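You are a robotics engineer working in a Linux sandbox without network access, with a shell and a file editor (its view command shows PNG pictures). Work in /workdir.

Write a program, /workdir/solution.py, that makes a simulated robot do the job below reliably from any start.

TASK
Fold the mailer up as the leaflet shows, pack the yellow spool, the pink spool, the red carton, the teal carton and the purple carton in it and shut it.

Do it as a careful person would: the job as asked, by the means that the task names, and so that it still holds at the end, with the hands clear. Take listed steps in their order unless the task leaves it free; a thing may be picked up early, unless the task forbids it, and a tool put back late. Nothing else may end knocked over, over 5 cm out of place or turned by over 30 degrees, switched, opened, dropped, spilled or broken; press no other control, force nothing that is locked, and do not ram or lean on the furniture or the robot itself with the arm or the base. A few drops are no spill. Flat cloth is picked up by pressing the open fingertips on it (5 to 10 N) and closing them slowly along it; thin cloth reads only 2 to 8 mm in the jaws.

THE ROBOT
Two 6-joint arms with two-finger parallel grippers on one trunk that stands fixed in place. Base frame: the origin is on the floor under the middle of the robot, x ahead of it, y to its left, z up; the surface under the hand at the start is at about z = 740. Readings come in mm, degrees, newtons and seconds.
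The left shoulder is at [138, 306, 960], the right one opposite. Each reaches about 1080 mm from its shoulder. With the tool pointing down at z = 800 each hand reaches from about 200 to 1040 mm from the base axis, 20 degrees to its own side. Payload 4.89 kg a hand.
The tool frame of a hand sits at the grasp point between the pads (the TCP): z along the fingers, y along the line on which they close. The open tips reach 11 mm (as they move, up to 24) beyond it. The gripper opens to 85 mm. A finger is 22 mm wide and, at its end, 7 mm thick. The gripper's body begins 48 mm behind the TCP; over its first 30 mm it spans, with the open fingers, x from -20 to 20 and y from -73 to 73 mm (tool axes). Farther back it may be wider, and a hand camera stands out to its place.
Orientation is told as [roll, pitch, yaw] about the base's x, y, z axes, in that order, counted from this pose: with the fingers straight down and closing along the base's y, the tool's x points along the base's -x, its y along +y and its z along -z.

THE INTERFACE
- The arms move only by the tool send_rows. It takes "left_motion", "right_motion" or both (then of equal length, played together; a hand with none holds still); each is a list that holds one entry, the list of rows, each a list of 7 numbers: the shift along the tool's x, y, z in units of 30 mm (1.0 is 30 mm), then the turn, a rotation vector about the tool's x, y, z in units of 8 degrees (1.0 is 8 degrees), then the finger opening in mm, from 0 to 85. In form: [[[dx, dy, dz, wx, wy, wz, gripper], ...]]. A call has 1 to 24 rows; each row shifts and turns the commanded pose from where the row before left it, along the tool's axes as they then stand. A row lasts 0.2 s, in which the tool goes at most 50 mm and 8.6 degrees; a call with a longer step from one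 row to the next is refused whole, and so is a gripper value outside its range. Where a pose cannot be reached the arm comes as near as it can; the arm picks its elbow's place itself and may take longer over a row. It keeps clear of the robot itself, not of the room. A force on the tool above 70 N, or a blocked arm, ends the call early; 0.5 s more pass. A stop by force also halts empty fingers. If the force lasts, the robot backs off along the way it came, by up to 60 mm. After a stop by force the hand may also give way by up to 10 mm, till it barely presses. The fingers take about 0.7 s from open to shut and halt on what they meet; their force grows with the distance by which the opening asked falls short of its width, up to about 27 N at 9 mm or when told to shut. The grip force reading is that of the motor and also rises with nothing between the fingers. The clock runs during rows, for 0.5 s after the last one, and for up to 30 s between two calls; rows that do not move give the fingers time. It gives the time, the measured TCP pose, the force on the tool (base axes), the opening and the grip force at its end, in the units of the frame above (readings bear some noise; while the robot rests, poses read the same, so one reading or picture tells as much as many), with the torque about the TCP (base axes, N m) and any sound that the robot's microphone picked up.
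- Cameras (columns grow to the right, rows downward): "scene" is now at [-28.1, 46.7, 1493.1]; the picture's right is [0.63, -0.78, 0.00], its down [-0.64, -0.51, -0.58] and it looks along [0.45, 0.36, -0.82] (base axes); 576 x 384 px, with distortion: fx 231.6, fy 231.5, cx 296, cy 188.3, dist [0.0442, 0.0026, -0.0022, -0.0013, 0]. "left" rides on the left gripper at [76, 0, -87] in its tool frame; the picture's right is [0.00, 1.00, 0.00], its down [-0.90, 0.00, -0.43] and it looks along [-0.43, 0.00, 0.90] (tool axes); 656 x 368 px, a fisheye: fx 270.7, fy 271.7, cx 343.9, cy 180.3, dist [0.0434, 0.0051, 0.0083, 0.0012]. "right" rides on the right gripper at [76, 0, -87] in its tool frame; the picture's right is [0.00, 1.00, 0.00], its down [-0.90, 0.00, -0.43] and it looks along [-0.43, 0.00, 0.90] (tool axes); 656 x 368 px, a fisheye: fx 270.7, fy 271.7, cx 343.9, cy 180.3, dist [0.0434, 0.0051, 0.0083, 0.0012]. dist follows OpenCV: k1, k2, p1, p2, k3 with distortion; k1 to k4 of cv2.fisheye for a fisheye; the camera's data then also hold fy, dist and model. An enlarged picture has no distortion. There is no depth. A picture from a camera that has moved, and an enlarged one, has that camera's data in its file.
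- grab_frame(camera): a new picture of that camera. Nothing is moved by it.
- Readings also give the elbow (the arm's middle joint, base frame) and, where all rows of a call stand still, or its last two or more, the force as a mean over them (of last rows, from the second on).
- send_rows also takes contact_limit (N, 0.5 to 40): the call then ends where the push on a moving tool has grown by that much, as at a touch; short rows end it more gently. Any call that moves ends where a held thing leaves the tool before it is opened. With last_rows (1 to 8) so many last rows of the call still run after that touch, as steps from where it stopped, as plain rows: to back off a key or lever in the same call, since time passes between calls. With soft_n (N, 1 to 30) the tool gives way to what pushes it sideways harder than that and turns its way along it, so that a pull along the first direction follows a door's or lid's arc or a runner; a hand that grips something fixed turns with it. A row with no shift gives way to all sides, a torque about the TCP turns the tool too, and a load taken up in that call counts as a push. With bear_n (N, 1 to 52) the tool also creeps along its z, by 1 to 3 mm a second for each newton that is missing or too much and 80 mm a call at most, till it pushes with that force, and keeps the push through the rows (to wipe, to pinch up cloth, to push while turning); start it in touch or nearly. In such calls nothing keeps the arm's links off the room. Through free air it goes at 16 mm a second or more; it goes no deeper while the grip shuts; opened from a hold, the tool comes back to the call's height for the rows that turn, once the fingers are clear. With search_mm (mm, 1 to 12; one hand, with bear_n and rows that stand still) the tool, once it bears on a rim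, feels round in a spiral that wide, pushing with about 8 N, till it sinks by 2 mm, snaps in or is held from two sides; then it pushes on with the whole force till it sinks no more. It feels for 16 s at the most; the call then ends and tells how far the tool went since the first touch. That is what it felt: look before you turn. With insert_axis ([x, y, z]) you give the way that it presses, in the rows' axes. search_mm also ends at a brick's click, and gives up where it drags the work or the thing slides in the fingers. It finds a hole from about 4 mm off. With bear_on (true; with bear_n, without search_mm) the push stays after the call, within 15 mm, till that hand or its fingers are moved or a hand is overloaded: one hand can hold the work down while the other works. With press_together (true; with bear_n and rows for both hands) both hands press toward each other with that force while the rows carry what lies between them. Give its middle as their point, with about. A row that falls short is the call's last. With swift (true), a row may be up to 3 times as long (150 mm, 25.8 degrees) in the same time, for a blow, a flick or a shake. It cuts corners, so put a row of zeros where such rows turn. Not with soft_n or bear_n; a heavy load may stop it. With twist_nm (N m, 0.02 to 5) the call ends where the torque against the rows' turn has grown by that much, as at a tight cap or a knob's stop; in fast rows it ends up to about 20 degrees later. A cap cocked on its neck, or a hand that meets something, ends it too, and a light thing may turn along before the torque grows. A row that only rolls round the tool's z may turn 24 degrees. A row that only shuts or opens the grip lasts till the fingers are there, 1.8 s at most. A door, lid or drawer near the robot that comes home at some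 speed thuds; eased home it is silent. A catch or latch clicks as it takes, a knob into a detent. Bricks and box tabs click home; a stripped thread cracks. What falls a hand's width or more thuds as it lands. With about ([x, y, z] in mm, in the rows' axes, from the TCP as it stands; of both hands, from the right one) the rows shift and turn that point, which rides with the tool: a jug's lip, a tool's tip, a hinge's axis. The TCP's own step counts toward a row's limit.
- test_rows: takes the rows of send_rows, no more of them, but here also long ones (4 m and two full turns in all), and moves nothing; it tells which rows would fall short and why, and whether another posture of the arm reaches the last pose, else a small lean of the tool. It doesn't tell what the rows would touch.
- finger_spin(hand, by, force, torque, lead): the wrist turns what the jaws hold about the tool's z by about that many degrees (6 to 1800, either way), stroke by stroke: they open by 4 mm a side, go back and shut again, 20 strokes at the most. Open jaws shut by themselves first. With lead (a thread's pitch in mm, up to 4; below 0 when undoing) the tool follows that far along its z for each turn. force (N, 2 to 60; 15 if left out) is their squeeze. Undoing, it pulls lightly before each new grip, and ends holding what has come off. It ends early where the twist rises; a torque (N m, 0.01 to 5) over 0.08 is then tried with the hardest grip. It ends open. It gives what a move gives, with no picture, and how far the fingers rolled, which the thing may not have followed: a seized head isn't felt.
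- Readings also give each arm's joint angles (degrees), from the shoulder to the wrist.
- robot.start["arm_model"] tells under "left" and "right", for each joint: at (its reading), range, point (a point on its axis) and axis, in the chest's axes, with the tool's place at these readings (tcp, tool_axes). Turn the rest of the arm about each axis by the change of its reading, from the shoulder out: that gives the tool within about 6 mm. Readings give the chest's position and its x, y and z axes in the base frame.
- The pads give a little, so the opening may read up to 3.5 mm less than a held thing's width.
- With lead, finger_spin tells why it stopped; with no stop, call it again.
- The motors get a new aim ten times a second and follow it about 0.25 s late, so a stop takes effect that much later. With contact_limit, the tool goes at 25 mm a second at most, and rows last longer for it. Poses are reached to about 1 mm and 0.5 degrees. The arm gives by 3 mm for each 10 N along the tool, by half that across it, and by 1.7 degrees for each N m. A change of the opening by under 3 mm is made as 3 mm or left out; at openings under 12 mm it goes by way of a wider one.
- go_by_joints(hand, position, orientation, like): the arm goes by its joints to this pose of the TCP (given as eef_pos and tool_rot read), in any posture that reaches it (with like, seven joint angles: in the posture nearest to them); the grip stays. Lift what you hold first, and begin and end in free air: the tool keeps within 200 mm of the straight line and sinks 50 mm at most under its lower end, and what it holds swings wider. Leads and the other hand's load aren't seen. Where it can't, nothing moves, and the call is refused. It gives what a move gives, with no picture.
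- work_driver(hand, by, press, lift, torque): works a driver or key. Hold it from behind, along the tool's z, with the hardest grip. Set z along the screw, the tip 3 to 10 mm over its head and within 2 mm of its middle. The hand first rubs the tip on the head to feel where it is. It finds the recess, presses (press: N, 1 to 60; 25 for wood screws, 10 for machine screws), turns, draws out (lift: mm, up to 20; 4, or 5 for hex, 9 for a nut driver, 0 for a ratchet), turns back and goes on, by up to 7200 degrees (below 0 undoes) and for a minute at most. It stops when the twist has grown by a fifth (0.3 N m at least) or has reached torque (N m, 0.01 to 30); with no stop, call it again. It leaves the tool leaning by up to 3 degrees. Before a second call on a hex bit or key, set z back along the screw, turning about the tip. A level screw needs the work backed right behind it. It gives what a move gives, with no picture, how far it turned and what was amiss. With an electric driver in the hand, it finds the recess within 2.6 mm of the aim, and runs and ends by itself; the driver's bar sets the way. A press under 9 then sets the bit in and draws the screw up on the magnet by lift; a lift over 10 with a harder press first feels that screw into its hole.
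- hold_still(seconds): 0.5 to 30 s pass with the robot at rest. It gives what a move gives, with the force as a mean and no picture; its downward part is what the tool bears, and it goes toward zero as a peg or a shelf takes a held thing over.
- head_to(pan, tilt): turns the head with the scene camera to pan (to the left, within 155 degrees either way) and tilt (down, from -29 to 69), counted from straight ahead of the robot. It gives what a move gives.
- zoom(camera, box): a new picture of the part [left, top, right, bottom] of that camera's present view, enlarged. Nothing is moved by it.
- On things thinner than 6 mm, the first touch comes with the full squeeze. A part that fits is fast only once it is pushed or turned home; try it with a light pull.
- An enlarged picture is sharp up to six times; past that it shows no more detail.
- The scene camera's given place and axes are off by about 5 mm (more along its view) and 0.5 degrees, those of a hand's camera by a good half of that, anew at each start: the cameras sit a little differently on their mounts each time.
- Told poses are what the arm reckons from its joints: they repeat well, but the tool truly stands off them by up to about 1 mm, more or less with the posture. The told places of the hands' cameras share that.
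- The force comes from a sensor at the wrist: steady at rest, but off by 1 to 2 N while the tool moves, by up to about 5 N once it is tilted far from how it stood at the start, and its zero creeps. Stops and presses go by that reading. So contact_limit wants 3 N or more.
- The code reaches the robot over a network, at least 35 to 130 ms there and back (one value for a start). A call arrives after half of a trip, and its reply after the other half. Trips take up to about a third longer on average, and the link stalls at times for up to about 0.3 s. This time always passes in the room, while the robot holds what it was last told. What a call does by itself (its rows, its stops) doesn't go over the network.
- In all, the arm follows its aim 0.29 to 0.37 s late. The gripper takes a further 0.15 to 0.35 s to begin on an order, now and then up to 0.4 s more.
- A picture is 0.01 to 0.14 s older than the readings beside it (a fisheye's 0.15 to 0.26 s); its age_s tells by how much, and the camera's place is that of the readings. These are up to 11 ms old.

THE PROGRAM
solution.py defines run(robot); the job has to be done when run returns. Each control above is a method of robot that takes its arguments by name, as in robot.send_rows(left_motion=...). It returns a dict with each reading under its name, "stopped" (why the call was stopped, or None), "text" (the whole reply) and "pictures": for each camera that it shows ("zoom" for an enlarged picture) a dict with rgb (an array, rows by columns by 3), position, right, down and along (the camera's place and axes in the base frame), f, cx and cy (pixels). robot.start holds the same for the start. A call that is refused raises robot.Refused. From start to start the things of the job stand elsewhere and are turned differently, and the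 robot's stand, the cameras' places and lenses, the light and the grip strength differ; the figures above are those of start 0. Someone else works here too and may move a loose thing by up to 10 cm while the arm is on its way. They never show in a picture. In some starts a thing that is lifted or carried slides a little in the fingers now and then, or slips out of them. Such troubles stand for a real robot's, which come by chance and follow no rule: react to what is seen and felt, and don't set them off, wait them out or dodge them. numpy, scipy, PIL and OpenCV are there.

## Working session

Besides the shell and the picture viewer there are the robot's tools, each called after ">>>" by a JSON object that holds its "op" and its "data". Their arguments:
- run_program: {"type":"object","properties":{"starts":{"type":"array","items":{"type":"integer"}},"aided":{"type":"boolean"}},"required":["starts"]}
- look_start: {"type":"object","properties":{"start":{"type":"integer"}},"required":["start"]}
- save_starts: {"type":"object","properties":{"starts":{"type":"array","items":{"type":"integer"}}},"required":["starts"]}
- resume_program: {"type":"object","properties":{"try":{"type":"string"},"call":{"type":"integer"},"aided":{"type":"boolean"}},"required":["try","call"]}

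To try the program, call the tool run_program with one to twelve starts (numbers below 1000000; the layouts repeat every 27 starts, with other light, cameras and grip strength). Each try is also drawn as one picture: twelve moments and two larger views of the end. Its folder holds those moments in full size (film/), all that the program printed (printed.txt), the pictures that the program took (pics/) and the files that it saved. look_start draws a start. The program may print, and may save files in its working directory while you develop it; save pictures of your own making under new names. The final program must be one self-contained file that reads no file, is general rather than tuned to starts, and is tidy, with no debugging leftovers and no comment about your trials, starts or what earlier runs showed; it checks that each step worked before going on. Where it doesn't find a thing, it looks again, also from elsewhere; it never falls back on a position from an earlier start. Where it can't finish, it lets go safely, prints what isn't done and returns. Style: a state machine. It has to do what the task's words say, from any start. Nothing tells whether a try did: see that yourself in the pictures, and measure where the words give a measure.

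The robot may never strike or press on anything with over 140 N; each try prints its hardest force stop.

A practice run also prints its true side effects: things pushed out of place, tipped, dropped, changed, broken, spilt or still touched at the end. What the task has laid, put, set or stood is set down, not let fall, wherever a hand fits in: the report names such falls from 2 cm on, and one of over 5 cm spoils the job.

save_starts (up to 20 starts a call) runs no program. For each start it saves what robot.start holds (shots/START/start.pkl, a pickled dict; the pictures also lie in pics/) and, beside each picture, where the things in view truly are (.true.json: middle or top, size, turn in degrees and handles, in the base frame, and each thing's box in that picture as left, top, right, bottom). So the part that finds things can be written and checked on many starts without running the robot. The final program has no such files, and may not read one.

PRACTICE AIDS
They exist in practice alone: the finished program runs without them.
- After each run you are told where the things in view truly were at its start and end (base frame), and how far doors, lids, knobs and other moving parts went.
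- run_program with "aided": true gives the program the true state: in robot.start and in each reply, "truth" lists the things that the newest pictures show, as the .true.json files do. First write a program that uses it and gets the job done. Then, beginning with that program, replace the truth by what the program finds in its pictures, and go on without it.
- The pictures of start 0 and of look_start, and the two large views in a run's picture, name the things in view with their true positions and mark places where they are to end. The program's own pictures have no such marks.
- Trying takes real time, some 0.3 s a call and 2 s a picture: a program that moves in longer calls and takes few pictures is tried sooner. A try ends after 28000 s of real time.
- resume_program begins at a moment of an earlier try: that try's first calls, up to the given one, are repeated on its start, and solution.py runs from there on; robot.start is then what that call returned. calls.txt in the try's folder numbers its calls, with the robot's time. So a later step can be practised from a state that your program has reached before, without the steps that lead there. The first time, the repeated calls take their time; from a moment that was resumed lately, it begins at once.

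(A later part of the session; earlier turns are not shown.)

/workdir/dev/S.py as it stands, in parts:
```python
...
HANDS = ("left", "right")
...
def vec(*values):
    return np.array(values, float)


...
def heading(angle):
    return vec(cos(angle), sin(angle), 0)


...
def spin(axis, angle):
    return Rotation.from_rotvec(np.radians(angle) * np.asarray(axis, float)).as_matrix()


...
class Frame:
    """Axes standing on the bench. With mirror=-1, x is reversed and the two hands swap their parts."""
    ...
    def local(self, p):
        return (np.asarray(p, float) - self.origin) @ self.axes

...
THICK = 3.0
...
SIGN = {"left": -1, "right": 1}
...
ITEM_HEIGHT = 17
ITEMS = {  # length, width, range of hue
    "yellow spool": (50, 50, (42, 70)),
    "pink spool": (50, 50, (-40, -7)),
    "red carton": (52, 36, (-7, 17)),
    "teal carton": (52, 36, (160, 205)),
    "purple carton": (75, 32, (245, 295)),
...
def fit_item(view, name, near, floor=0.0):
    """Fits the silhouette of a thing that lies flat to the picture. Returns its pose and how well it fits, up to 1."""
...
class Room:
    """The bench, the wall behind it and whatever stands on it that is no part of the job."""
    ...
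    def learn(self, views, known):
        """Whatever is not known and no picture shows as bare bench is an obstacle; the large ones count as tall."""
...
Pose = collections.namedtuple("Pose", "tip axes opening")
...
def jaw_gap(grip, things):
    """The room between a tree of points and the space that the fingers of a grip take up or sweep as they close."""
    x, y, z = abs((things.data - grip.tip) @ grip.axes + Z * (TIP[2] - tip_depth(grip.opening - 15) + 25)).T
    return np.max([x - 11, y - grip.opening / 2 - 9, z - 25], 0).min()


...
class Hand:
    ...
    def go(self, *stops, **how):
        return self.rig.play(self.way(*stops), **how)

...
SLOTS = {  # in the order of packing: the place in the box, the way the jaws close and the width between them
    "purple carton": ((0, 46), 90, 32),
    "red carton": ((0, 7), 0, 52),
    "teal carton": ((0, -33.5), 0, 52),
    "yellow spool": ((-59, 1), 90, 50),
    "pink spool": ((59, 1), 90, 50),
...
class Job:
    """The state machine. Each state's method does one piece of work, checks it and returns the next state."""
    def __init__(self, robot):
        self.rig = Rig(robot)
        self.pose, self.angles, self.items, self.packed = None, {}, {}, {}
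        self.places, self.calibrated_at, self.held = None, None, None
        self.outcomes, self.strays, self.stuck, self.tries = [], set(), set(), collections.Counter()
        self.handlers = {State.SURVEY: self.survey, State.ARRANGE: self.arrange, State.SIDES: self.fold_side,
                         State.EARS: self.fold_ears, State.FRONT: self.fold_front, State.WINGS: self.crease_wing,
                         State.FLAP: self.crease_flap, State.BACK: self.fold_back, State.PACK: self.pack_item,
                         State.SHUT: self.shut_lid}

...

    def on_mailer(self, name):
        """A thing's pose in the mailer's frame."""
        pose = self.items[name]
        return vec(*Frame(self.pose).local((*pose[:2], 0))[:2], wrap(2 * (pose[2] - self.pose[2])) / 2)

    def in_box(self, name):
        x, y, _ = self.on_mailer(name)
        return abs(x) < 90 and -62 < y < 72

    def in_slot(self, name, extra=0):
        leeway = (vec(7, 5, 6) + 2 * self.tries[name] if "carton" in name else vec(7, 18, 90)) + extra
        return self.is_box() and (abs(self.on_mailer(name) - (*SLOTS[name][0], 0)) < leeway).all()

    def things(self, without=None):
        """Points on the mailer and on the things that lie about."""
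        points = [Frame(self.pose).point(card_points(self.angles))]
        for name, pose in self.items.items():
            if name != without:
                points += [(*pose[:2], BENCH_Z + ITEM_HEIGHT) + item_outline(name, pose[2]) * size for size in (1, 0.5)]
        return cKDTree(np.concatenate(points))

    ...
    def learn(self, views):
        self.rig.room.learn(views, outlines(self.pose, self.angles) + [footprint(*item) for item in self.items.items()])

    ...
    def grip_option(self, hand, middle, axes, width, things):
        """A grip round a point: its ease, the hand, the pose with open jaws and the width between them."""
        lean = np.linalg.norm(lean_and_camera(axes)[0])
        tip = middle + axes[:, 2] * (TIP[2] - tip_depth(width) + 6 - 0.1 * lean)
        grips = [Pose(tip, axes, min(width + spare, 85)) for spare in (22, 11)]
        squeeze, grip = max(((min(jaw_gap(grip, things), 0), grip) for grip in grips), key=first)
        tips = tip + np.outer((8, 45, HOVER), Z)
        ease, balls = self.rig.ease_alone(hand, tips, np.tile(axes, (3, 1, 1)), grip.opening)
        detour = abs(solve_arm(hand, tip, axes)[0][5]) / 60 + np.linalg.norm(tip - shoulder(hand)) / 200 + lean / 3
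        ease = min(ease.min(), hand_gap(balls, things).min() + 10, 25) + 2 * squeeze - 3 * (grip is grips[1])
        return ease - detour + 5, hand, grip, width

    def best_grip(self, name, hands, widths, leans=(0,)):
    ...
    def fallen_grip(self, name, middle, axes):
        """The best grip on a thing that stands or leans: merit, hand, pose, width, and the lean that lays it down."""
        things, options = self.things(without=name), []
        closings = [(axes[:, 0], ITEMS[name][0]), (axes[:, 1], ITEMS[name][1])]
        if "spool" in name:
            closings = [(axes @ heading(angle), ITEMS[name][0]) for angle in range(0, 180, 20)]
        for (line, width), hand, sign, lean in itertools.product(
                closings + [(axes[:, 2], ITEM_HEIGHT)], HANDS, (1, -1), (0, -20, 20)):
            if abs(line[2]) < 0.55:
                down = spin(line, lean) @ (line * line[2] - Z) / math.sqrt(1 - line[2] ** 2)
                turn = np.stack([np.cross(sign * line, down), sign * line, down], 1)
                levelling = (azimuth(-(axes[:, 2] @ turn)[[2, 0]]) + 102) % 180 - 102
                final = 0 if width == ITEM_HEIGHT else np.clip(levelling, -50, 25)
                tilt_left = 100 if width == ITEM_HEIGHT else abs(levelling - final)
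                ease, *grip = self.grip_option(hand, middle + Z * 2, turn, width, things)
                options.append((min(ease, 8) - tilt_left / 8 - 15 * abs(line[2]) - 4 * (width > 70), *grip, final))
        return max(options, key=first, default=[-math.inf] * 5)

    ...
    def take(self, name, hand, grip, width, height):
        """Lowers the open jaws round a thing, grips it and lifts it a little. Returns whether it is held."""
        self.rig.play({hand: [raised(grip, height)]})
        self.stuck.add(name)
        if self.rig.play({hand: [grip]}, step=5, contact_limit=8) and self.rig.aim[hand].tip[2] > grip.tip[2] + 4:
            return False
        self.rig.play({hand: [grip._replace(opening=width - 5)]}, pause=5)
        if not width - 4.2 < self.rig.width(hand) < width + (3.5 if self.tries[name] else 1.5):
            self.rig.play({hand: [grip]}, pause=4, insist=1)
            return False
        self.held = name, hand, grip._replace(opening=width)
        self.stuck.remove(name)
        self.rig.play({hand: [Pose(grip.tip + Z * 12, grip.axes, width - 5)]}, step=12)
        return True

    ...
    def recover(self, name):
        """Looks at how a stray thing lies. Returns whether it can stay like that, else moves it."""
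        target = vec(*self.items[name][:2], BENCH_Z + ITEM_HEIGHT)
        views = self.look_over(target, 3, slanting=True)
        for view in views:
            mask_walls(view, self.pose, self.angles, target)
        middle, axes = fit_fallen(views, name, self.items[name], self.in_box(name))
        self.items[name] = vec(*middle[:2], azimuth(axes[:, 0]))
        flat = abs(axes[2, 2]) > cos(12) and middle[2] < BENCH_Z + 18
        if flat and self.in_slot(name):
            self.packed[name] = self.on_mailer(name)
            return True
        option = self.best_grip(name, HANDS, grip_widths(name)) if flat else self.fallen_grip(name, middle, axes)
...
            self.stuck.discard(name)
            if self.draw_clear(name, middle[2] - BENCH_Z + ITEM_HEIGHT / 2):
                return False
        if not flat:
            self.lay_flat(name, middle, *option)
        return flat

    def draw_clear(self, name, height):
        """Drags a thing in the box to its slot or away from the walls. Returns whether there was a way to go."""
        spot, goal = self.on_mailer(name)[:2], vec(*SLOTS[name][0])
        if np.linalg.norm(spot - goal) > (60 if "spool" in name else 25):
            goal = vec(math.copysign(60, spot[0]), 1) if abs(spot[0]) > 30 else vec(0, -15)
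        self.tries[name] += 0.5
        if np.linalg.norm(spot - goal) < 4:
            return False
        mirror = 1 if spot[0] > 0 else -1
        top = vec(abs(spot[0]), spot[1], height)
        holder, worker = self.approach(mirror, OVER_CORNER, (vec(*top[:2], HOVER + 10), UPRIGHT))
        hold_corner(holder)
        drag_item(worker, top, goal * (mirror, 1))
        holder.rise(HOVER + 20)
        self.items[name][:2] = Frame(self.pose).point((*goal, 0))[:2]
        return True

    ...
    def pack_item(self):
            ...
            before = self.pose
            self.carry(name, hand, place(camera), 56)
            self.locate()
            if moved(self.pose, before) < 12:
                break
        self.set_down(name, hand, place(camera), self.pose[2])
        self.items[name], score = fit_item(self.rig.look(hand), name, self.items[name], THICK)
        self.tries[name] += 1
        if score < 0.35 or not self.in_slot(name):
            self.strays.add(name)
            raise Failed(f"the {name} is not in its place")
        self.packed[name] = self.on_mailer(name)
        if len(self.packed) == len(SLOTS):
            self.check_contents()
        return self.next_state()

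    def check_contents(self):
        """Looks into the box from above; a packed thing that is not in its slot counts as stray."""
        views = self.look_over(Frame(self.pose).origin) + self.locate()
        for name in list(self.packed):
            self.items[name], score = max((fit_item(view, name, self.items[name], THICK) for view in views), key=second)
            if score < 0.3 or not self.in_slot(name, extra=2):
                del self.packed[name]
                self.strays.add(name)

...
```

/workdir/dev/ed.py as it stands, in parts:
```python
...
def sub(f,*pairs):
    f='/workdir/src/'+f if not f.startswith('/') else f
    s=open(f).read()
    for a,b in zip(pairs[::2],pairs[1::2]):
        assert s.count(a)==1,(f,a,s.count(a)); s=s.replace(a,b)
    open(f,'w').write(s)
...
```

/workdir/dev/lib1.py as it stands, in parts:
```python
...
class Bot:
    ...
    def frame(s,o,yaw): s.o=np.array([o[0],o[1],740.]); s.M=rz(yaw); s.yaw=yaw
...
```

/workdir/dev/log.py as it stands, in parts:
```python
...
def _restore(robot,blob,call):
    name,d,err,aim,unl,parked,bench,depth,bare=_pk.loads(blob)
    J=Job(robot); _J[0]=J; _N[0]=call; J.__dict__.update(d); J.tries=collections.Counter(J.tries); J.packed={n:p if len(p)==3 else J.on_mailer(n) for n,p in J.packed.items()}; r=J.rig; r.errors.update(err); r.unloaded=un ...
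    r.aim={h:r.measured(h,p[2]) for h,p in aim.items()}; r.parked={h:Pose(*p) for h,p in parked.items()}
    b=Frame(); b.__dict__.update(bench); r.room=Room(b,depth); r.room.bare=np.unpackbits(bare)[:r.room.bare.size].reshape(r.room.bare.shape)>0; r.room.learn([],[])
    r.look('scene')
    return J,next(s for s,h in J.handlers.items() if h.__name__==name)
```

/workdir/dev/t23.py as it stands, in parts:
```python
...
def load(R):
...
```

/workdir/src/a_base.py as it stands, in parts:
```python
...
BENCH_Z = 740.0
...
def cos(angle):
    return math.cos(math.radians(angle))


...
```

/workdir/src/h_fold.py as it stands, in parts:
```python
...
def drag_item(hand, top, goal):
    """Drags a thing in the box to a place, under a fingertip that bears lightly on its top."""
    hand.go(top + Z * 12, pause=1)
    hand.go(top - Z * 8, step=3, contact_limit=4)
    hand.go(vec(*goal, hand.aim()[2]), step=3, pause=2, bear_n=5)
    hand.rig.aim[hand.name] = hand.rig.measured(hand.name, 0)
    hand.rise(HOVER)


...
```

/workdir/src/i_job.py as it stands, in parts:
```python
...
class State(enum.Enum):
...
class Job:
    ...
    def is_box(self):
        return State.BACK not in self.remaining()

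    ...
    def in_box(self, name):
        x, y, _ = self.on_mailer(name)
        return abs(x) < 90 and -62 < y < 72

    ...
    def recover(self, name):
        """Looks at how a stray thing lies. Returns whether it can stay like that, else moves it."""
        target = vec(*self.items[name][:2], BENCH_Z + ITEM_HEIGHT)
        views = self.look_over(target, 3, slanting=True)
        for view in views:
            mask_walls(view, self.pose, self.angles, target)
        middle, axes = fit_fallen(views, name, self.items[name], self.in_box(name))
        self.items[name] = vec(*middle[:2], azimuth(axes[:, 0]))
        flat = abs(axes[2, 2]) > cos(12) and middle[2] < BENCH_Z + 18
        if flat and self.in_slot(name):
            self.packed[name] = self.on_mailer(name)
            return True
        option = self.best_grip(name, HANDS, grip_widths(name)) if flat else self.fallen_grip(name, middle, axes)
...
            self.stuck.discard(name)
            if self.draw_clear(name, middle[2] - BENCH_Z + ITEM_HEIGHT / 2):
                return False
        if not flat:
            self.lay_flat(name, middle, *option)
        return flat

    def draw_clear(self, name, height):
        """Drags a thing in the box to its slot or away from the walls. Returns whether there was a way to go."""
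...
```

```bash
cd /workdir/dev && cat > p1.py <<'E'
from ed import *
sub('i_job.py','''    def on_mailer(self, name):
        """A thing's pose in the mailer's frame."""
        pose = self.items[name]
''','''    def on_mailer(self, pose):
        """A thing's pose in the mailer's frame."""
''','''        x, y, _ = self.on_mailer(name)
''','''        x, y, _ = self.on_mailer(self.items[name])
''','''    def in_slot(self, name, extra=0):
''','''    def in_slot(self, name, pose, extra=0):
''','(abs(self.on_mailer(name) - (*SLOTS','(abs(self.on_mailer(pose) - (*SLOTS',
'''        if flat and self.in_slot(name):
            self.packed[name] = self.on_mailer(name)
''','''        if flat and self.in_slot(name, self.items[name]):
            self.packed[name] = self.on_mailer(self.items[name])
''','spot, goal = self.on_mailer(name)[:2]','spot, goal = self.on_mailer(self.items[name])[:2]',
'''        if score < 0.35 or not self.in_slot(name):
''','''        if score < 0.35 or not self.in_slot(name, self.items[name]):
''','''        self.packed[name] = self.on_mailer(name)
        if len(''','''        self.packed[name] = self.on_mailer(self.items[name])
        if len(''','''a packed thing that is not in its slot counts as stray''','''a packed thing that no picture shows in its slot counts as stray''',
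'''            self.items[name], score = max((fit_item(view, name, self.items[name], THICK) for view in views), key=second)
            if score < 0.3 or not self.in_slot(name, extra=2):
''','''            fits = (fit_item(view, name, self.items[name], THICK) for view in views)
            if not any(score > 0.3 and self.in_slot(name, pose, extra=vec(2, 2, 10)) for pose, score in fits):
''','''        self.outcomes, self.strays, self.stuck, self.tries = [], set(), set(), collections.Counter()
''','''        self.outcomes, self.missed = [], []
        self.strays, self.stuck, self.tries = set(), set(), collections.Counter()
''','''        return ease - detour + 5, hand, grip, width
''','''        repeats = sum(np.linalg.norm(tip - old.tip) < 8 and abs(axes[:, 1] @ old.axes[:, 1]) > 0.9
                      for old in self.missed)
        return ease - detour - 6 * repeats + 5, hand, grip, width
''','''        self.stuck.add(name)
''','''        self.stuck.add(name)
        self.missed.append(grip)
''','''        self.stuck.remove(name)
''','''        self.stuck.remove(name)
        self.missed.clear()
''','''        closings = [(axes[:, 0], ITEMS[name][0]), (axes[:, 1], ITEMS[name][1])]
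        if "spool" in name:
            closings = [(axes @ heading(angle), ITEMS[name][0]) for angle in range(0, 180, 20)]
        for (line, width), hand, sign, lean in itertools.product(
                closings + [(axes[:, 2], ITEM_HEIGHT)], HANDS, (1, -1), (0, -20, 20)):
            if abs(line[2]) < 0.55:
''','''        length, breadth, _ = ITEMS[name]
        upper_end = axes[:, 0] * np.sign(axes[2, 0]) * (length / 2 - 12)
        closings = [(axes[:, 0], length, 0), (axes[:, 1], breadth, 0), (axes[:, 1], breadth, upper_end)]
        if "spool" in name:
            closings = [(axes @ heading(angle), length, 0) for angle in range(0, 180, 20)]
        for (line, width, shift), hand, sign, lean in itertools.product(
                closings + [(axes[:, 2], ITEM_HEIGHT, 0)], HANDS, (1, -1), (0, -20, 20)):
            if abs(line[2]) < 0.55:
''','''                ease, *grip = self.grip_option(hand, middle + Z * 2, turn, width, things)
                options.append((min(ease, 8) - tilt_left / 8 - 15 * abs(line[2]) - 4 * (width > 70), *grip, final))
''','''                ease, *grip = self.grip_option(hand, middle + shift + Z * 2, turn, width, things)
                doubt = tilt_left / 8 + 15 * abs(line[2]) + 4 * (width > 70) + np.linalg.norm(shift) / 10
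                options.append((min(ease, 8) - doubt, *grip, final))
''')
E
python3 p1.py; sed -i 's/J.on_mailer(n) for/J.on_mailer(J.items[n]) for/' log.py; ./cat >/dev/null; python3 lint.py; cat > t24.py <<'E'
import S,pickle,numpy as np,collections
from S import *
np.set_printoptions(suppress=True,precision=1)
def job(R,call):
    name,d,err,aim,unl,parked,bench,depth,bare=pickle.loads(pickle.load(open(f'/workdir/runs/{R}/snaps.pkl','rb'))[call])
    class Rb: start={f'{h}_{k}':v for h in HANDS for k,v in(('eef_pos',vec(400,-400*SIGN[h],1000)),('tool_rot',[0,0,0]),('gripper_width',0))}
    J=Job(Rb); J.__dict__.update(d); r=J.rig; r.parked={h:Pose(*p) for h,p in parked.items()}
    b=Frame(); b.__dict__.update(bench); r.room=Room(b,depth); r.room.bare=np.unpackbits(bare)[:r.room.bare.size].reshape(r.room.bare.shape)>0; r.room.learn([],[])
    return J
if __name__=='__main__':
    J=job('064_start311',297); F=Frame(J.pose); m=vec(523.5,-86.3,778.7); ax=spin(Z,-95)@spin(Y,-44)
    J.items['purple carton']=vec(*m[:2],85); print(F.local(m),ax[:,0]@F.axes)
    for i in range(4):
        merit,hand,grip,w,fin=J.fallen_grip('purple carton',m,ax); print(round(merit,1),hand,F.local(grip.tip),grip.axes[:,2]@F.axes,grip.axes[:,1]@F.axes,grip.opening,w,fin,jaw_gap(grip,J.things('purple carton'))); J.missed.append(grip)
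E
python3 t24.py; cat drop.py drop2.py res
```

```text
long lines 0
[74.2 39.6 38.7] [ 0.7 -0.3  0.7]
5.4 left [91.3 33.1 51.7] [ 0.  0. -1.] [0.4 0.9 0. ] 54 32 -43.99999999999999 3.481550333914587
5.4 left [91.3 33.1 51.7] [ 0.  0. -1.] [0.4 0.9 0. ] 54 32 -43.99999999999999 3.481550333914587
5.4 left [91.3 33.1 51.7] [ 0.  0. -1.] [0.4 0.9 0. ] 54 32 -43.99999999999999 3.481550333914587
2.9 left [91.3 33.1 51.7] [ 0.  0. -1.] [0.4 0.9 0. ] 54 32 -43.99999999999999 3.481550333914587

# ---- dev: let go in mid-carry, to test the recovery
_D=[None]; _dropped=set(); _rs=[None]
_carry=Job.carry
def _cr(self,name,hand,place,height):
    if _rs[0] is None: _rs[0]=np.random.RandomState(int(abs(self.pose[0])*1000)%99991)
    if height==56 and name not in _dropped:
        _dropped.add(name)
        if _rs[0].rand()<0.5: _D[0]=hand
    try: return _carry(self,name,hand,place,height)
    finally: _D[0]=None
Job.carry=_cr
_play=Rig.play
def _pl(self,ways,*a,**k):
    h=_D[0]
    if h in ways and len(ways[h])>4:
        w=list(ways[h]); n=len(w); i=_rs[0].randint(max(n-8,1),n); w+=w[-1:]*7; _D[0]=None
        for j in range(i-1,i+3): w[j]=w[j]._replace(opening=min(w[j].opening+22,85))
        _log('   DROP at',i,'of',n); ways={h:w}
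    return _play(self,ways,*a,**k)
Rig.play=_pl

# ---- dev: let go over a random place in the box, to test the recovery
_dropped=set(); _rs=[None]
_carry=Job.carry
def _cr(self,name,hand,place,height):
    if _rs[0] is None: _rs[0]=np.random.RandomState(int(abs(self.pose[0])*1000)%99991)
    rs=_rs[0]
    if height==56 and name not in _dropped:
        _dropped.add(name)
        if rs.rand()<0.55:
            f=Frame(self.pose); x,y,z=f.local(place.tip)
            spot=vec(np.clip(x+rs.uniform(-50,50),-72,72),np.clip(y+rs.uniform(-40,40),-35,42),z)
            p=Pose(f.point(spot),spin(heading(rs.uniform(0,360)),rs.uniform(0,20))@spin(Z,rs.uniform(-30,30))@place.axes,place.opening)
            _log('   DROP at',spot); _carry(self,name,hand,p,50)
            self.rig.play({hand:[self.rig.aim[hand]._replace(opening=min(place.opening+14,85))]},pause=6,insist=2)
            self.held=None; self.strays.add(name); self.items[name]=vec(*p.tip[:2],0)
            raise Failed('dropped')
    return _carry(self,name,hand,place,height)
Job.carry=_cr
#!/usr/bin/env python3
# res RUN START CALL [RUN START CALL ...] [extra.py]: build a resume version of solution.py (chooses the snapshot by the hands' places)
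import sys,pickle,base64,zlib,subprocess
args=[a for a in sys.argv[1:] if not a.endswith('.py')]; extra=[a for a in sys.argv[1:] if a.endswith('.py')]
S=[]
for run,start,call in zip(args[::3],args[1::3],args[2::3]):
    call=int(call); sn=pickle.load(open(f'/workdir/runs/{run}_start{start}/snaps.pkl','rb'))
    if call not in sn: print(run,start,{k:pickle.loads(v)[0] for k,v in sn.items()}); sys.exit()
    S.append((call,base64.b64encode(zlib.compress(sn[call]))))
open('/workdir/dev/r_.py','w').write(f'''
import base64,zlib
_SS={S!r}
def _resume(robot):
    r=Rig(robot); bl=[(c,zlib.decompress(base64.b64decode(b))) for c,b in _SS]
    c,b=min(bl,key=lambda cb:sum(np.linalg.norm(_pk.loads(cb[1])[3][h][0]-r.aim[h].tip) for h in HANDS))
    return _restore(robot,b,c)
def run(robot):
    J,state=_resume(robot); J.run(state)
''')
subprocess.run(['/workdir/dev/build','dev/log.py','dev/r_.py',*extra])
```

```bash
cd /workdir/dev && cat > p1.py <<'E'
from ed import *
sub('i_job.py','''        repeats = sum(np.linalg.norm(tip - old.tip) < 8 and abs(axes[:, 1] @ old.axes[:, 1]) > 0.9
                      for old in self.missed)
        return ease - detour - 6 * repeats + 5, hand, grip, width
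''','''        return ease - detour + 5, hand, grip, width
''','''                ease, *grip = self.grip_option(hand, middle + shift + Z * 2, turn, width, things)
                doubt = tilt_left / 8 + 15 * abs(line[2]) + 4 * (width > 70) + np.linalg.norm(shift) / 10
                options.append((min(ease, 8) - doubt, *grip, final))
''','''                ease, _, grip, _ = self.grip_option(hand, middle + shift + Z * 2, turn, width, things)
                misses = sum(np.linalg.norm(grip.tip - old.tip) < 8 and abs(line @ old.axes[:, 1]) > 0.9
                             for old in self.missed)
                doubt = tilt_left / 8 + 15 * abs(line[2]) + 4 * (width > 70) + np.linalg.norm(shift) / 10 + 5 * misses
                options.append((min(ease, 8) - doubt, hand, grip, width, final))
''','''        if self.is_box() and self.in_box(name) and abs(axes[2, 2]) > cos(40) and (option[0] < 0 or name in self.stuck):
            self.stuck.discard(name)
            if self.draw_clear(name, middle[2] - BENCH_Z + ITEM_HEIGHT / 2):
''','''        steep = abs(axes[2, 2]) < cos(40)
        if self.is_box() and self.in_box(name) and (option[0] < -15 * steep or name in self.stuck):
            self.stuck.discard(name)
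            half_height = 0.5 / max(abs(axes[2]) / (*ITEMS[name][:2], ITEM_HEIGHT))
            if self.draw_clear(name, middle[2] - BENCH_Z + half_height):
''')
sub('h_fold.py','''    hand.go(top + Z * 12, pause=1)
''','''    hand.go(top + Z * 22, pause=1)
''')
E
python3 p1.py; cat > x1.py <<'E'

_rec=Job.recover; _once=[0]
def _r(self,name):
    if not _once[0]: self.stuck.add(name); _once[0]=1
    return _rec(self,name)
Job.recover=_r
_pi=Job.pack_item
def pack_item(self):
    if self.packed: return State.DONE
    return _pi(self)
Job.pack_item=pack_item
E
cd ..; dev/res 064 311 297 dev/x1.py; python3 dev/lint.py
```

```text
2313 solution.py
01:58:45
long lines 0
```

>>> {"op": "resume_program", "data": {"try": "064_start311", "call": 297, "aided": true}}

```text
start 311: the program ran to its end; ended at 644 s after 79 calls; force stops 0; side effects: none; picture: runs/065_start311/film.png
truly, at the start (base frame, mm): mailer middle [426.0, 31.0, 741.0], turned -87.0 degrees; yellow spool middle [545.0, 274.0, 748.0], turned 2.0 degrees; mailer inside top [428.0, 31.0, 743.0], turned -87.0 degrees; pink spool middle [309.0, 229.0, 748.0], turned -6.0 degrees; red carton middle [454.0, -235.0, 748.0], turned -16.0 degrees; teal carton middle [367.0, -307.0, 748.0], turned 8.0 degrees; purple carton middle [548.0, -317.0, 748.0], turned 27.0 degrees; mailer left back ear middle [515.0, 161.0, 741.0], turned to 0.0 degrees (shut 90.0, open 0.0); mailer left lid wing middle [609.0, 155.0, 741.0], turned to 0.0 degrees (shut 90.0, open 0.0); mailer back wall middle [522.0, 36.0, 741.0], turned to -0.0 degrees (shut 90.0, open 0.0); mailer lid middle [612.0, 40.0, 741.0], turned to -0.0 degrees (shut 90.0, open 0.0); mailer left side middle [420.0, 156.0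, 741.0], turned to 0.0 degrees (shut 90.0, open 0.0); mailer right lid wing middle [621.0, -75.0, 741.0], turned to 0.0 degrees (shut 90.0, open 0.0); mailer lid flap middle [698.0, 44.0, 741.0], turned to 0.0 degrees (shut 90.0, open 0.0); mailer right back ear middle [527.0, -90.0, 741.0], turned to 0.0 degrees (shut 90.0, open 0.0); mailer left front ear middle [322.0, 151.0, 741.0], turned to -0.0 degrees (shut 90.0, open 0.0)
truly, at the end (base frame, mm): mailer middle [466.0, -25.0, 741.0], turned -74.0 degrees; yellow spool middle [545.0, 274.0, 748.0], turned 2.0 degrees; mailer inside top [468.0, -25.0, 743.0], turned -74.0 degrees; pink spool middle [309.0, 229.0, 748.0], turned -6.0 degrees; red carton middle [454.0, -235.0, 748.0], turned -16.0 degrees; teal carton middle [367.0, -307.0, 748.0], turned 8.0 degrees; purple carton middle [509.0, -14.0, 751.0], turned 106.0 degrees; bell sinker middle [405.0, 510.0, 753.0], turned -90.0 degrees; bell sinker middle [405.0, 580.0, 753.0], turned -90.0 degrees; red bead pot middle [515.0, 510.0, 753.0], turned -90.0 degrees; blue swivel pot middle [515.0, 580.0, 753.0], turned -90.0 degrees; bell sinker middle [405.0, 650.0, 753.0], turned -90.0 degrees; mailer left side middle [438.0, 73.0, 766.0], turned to 89.9 degrees (shut 90.0, open 0.0); mailer left lid wing middle [584.0, 108.0, 831.0], turned to 93.2 degrees (shut 90.0, open 0.0); yellow shot pot middle [515.0, 650.0, 753.0], turned -90.0 degrees
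truly, parts that move: mailer left back ear turns from 90 (shut) to 0 (open) degrees: 0 at the start, -61.2 to 165.1 on the way, 94.1 at the end; mailer left lid wing turns from 90 (shut) to 0 (open) degrees: 0 at the start, 0 to 160.5 on the way, 93.2 at the end; mailer back wall turns from 90 (shut) to 0 (open) degrees: -0 at the start, -0 to 38.3 on the way, 38.2 at the end; mailer lid turns from 90 (shut) to 0 (open) degrees: -0 at the start, -0 to 13.3 on the way, 2.9 at the end; mailer left side turns from 90 (shut) to 0 (open) degrees: 0 at the start, 0 to 155.5 on the way, 89.9 at the end; mailer right lid wing turns from 90 (shut) to 0 (open) degrees: 0 at the start, 0 to 156 on the way, 90.4 at the end; mailer lid flap turns from 90 (shut) to 0 (open) degrees: 0 at the start, 0 to 90 on the way, 49.5 at the end; mailer right back ear turns from 90 (shut) to 0 (open) degrees: 0 at the start, -66.3 to 165.7 on the way, 91.9 at the end
```

```bash
cd /workdir && dev/lg 065 311 | grep -v "park:\|look_over" | cut -c1-200 | sed 's/| .*rs=[0-9]*/|/' | head -70
```

```text
## arrange call 298 t 493.6 cpu 1
## search_item purple carton call 300 t 493.6 cpu 2
## recover purple carton call 303 t 493.6 cpu 5
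 fallen purple carton [523.5 -86.5 778.4] 86 44 truth {'name': 'purple carton', 'centre': [522.0, -85.0, 777.0], 'size': [75.0, 32.0, 17.0], 'yaw': 86.0, 'tilt': 44, 'foot_top_z': [743.0, 810.0]}
## draw_clear purple carton call 310 t 511.3 cpu 8
 311 519.2 approach:1637 l[-93.6 -69.6 90.2] F[0.1 0.6 0.4] w0.0 r[75.8 39.3 89.6] F[0.1 0.5 -0.5] w0.0 | wt=81 
 315 520.8 hold_corner:1254 l[-93.3 -69. 62.2] F[0. 0. 0.1] w0.0 | wt=81 
 316 522.5 hold_corner:1255 l[-92.5 -67.7 53.2] F[-1.4 -2.3 13.3] w0.0 | wt=81 
 317 523.5 drag_item:1425 r[75.5 40.3 72.6] F[-0.2 -0.1 0.6] w0.0 | wt=81 
 318 525.9 drag_item:1426 r[75.2 39.9 53.2] F[-0.6 -0.2 0.6] w0.0 | wt=81 stopped in row 9 (right hand): the force on the tool changed by as muc 
 319 529.7 drag_item:1427 r[60.7 0.2 35.5] F[-0.7 -0.1 -0.4] w0.0 | wt=81 
 320 530.8 rise:1214 r[60.6 0.1 80.] F[-0.1 -0.2 -0.1] w0.0 | wt=81 
 321 531.9 rise:1214 l[-92.4 -67.6 99.6] F[0.4 -0.6 -0.6] w0.0 | wt=81 
## arrange call 321 t 531.9 cpu 8
## search_item purple carton call 324 t 531.9 cpu 9
## recover purple carton call 327 t 531.9 cpu 11
 fallen purple carton [523.3 -86.7 776.4] 86 44 truth {'name': 'purple carton', 'centre': [521.0, -85.0, 776.0], 'size': [75.0, 32.0, 17.0], 'yaw': 88.0, 'tilt': 42, 'foot_top_z': [743.0, 809.0]}
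## lay_flat purple carton left call 334 t 553.4 cpu 15
 336 568.7 lay_flat:1973 l[94.3 33. 130.4] F[-0.4 0. 0.1] w54.3 | wt=81 
 337 569.6 take:1821 l[94.5 33. 95.8] F[0.5 -0. 0.7] w54.3 | wt=81 
 338 572.0 take:1824 l[94.5 32.9 50.8] F[0.5 0.4 0.8] w54.3 | wt=81 
 339 574.5 take:1826 l[94.4 33. 50.9] F[0.4 0.4 0.6] w31.5 | wt=81 
 340 575.4 take:1833 l[94.3 33.1 62.7] F[0.2 0. 0.] w31.5 | wt=81 
 341 576.6 lay_flat:1976 l[93.9 32.9 113.2] F[0.5 -0.2 -0.5] w31.5 | wt=81 
 342 579.9 carry:1856 l[213.5 76.7 49.4] F[0.2 -0.3 -0.6] w31.5 | wt=81 
 343 580.8 set_down:1863 l[213.4 76.7 49.4] F[-0.1 0. -0.1] w31.5 | wt=81 
 344 583.4 set_down:1864 l[213.4 76.7 4.7] F[-0.6 0.1 2.2] w31.5 | wt=81 
 345 585.5 set_down:1870 l[213.6 76.7 3.6] F[0.4 0.3 0.3] w39.1 | wt=81 
 346 587.3 set_down:1872 l[213.6 77. 84.2] F[0.5 -0.2 -0.3] w39.1 | wt=81 
## arrange call 346 t 587.3 cpu 18
## search_item purple carton call 348 t 587.3 cpu 19
## recover purple carton call 351 t 587.3 cpu 21
 fallen purple carton [614.7 -191.5 750.9] 50 0 truth {'name': 'purple carton', 'centre': [614.0, -190.0, 748.0], 'size': [75.0, 32.0, 17.0], 'yaw': 49.0, 'tilt': 0, 'foot_top_z': [740.0, 757.0]}
## pack_item call 358 t 608.6 cpu 24
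## pick purple carton call 358 t 608.6 cpu 24
 359 616.4 pick:1809 r[196.3 103.4 83.9] F[-0.3 0.1 0.1] w54.3 | wt=81 
 360 618.2 pick:1809 r[198.5 99. 80.4] F[-0.4 0.5 0.1] w54.3 | wt=81 
 fit purple carton right [613.7 -189.5 48.] 0.85 [-0.3 0.5]
 362 620.5 pick:1812 r[196.2 98.6 24.6] F[0.2 0.1 0.] w54.3 | wt=81 
 fit purple carton right [614.7 -189.5 48.] 0.82 [0.7 0.5]
 364 621.8 take:1821 r[196.5 99.3 24.8] F[0.3 0.2 0.2] w54.3 | wt=81 
 365 623.5 take:1824 r[195.9 99.7 0.5] F[0.3 -0.1 -0.1] w54.3 | wt=81 
 366 625.9 take:1826 r[195.9 99.8 0.7] F[0. 0. 0.] w31.5 | wt=81 
 367 626.8 take:1833 r[196. 99.4 13.] F[0. -0.2 -0.8] w31.5 | wt=81 
 items purple[614.7 -189.5 48.]e[0.7 0.5]
 368 630.1 carry:1856 r[-0.7 45.7 60.3] F[0.1 0.2 -0.5] w31.5 | wt=81 
 371 631.6 set_down:1863 r[-1. 46.4 60.] F[0.3 -0.6 0.] w31.5 | wt=81 
 372 634.6 set_down:1864 r[-0.4 46. 3.7] F[0.4 -0.3 1.1] w31.5 | wt=81 
 373 636.7 set_down:1870 r[-0.5 45.9 3.7] F[0.4 -0.2 0.1] w39.1 | wt=81 
 374 638.6 set_down:1872 r[-0.5 46. 85.1] F[0.2 0.3 0.1] w39.1 | wt=81 
 fit purple carton right [506.9 -14.9 108.] 0.78 [-2.1 -0.9]
 items purple[506.9 -14.9 108.]e[-2.1 -0.9]
```

```bash
cd /workdir && dev/build dev/log.py && python3 dev/lint.py; wc -l solution.py src/*; ls runs 2>/dev/null | tail -3; ls
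```

```text
2293 solution.py
02:10:58
long lines 0
  2293 solution.py
   179 src/a_base.py
    80 src/b_arm.py
    91 src/c_view.py
   123 src/d_fit.py
   257 src/e_find.py
   191 src/f_plan.py
   293 src/g_rig.py
   263 src/h_fold.py
   738 src/i_job.py
  4508 total
064_start423
064_start425
065_start311
__pycache__
dev
pics
runs
shots
solution.py
src
start0
```

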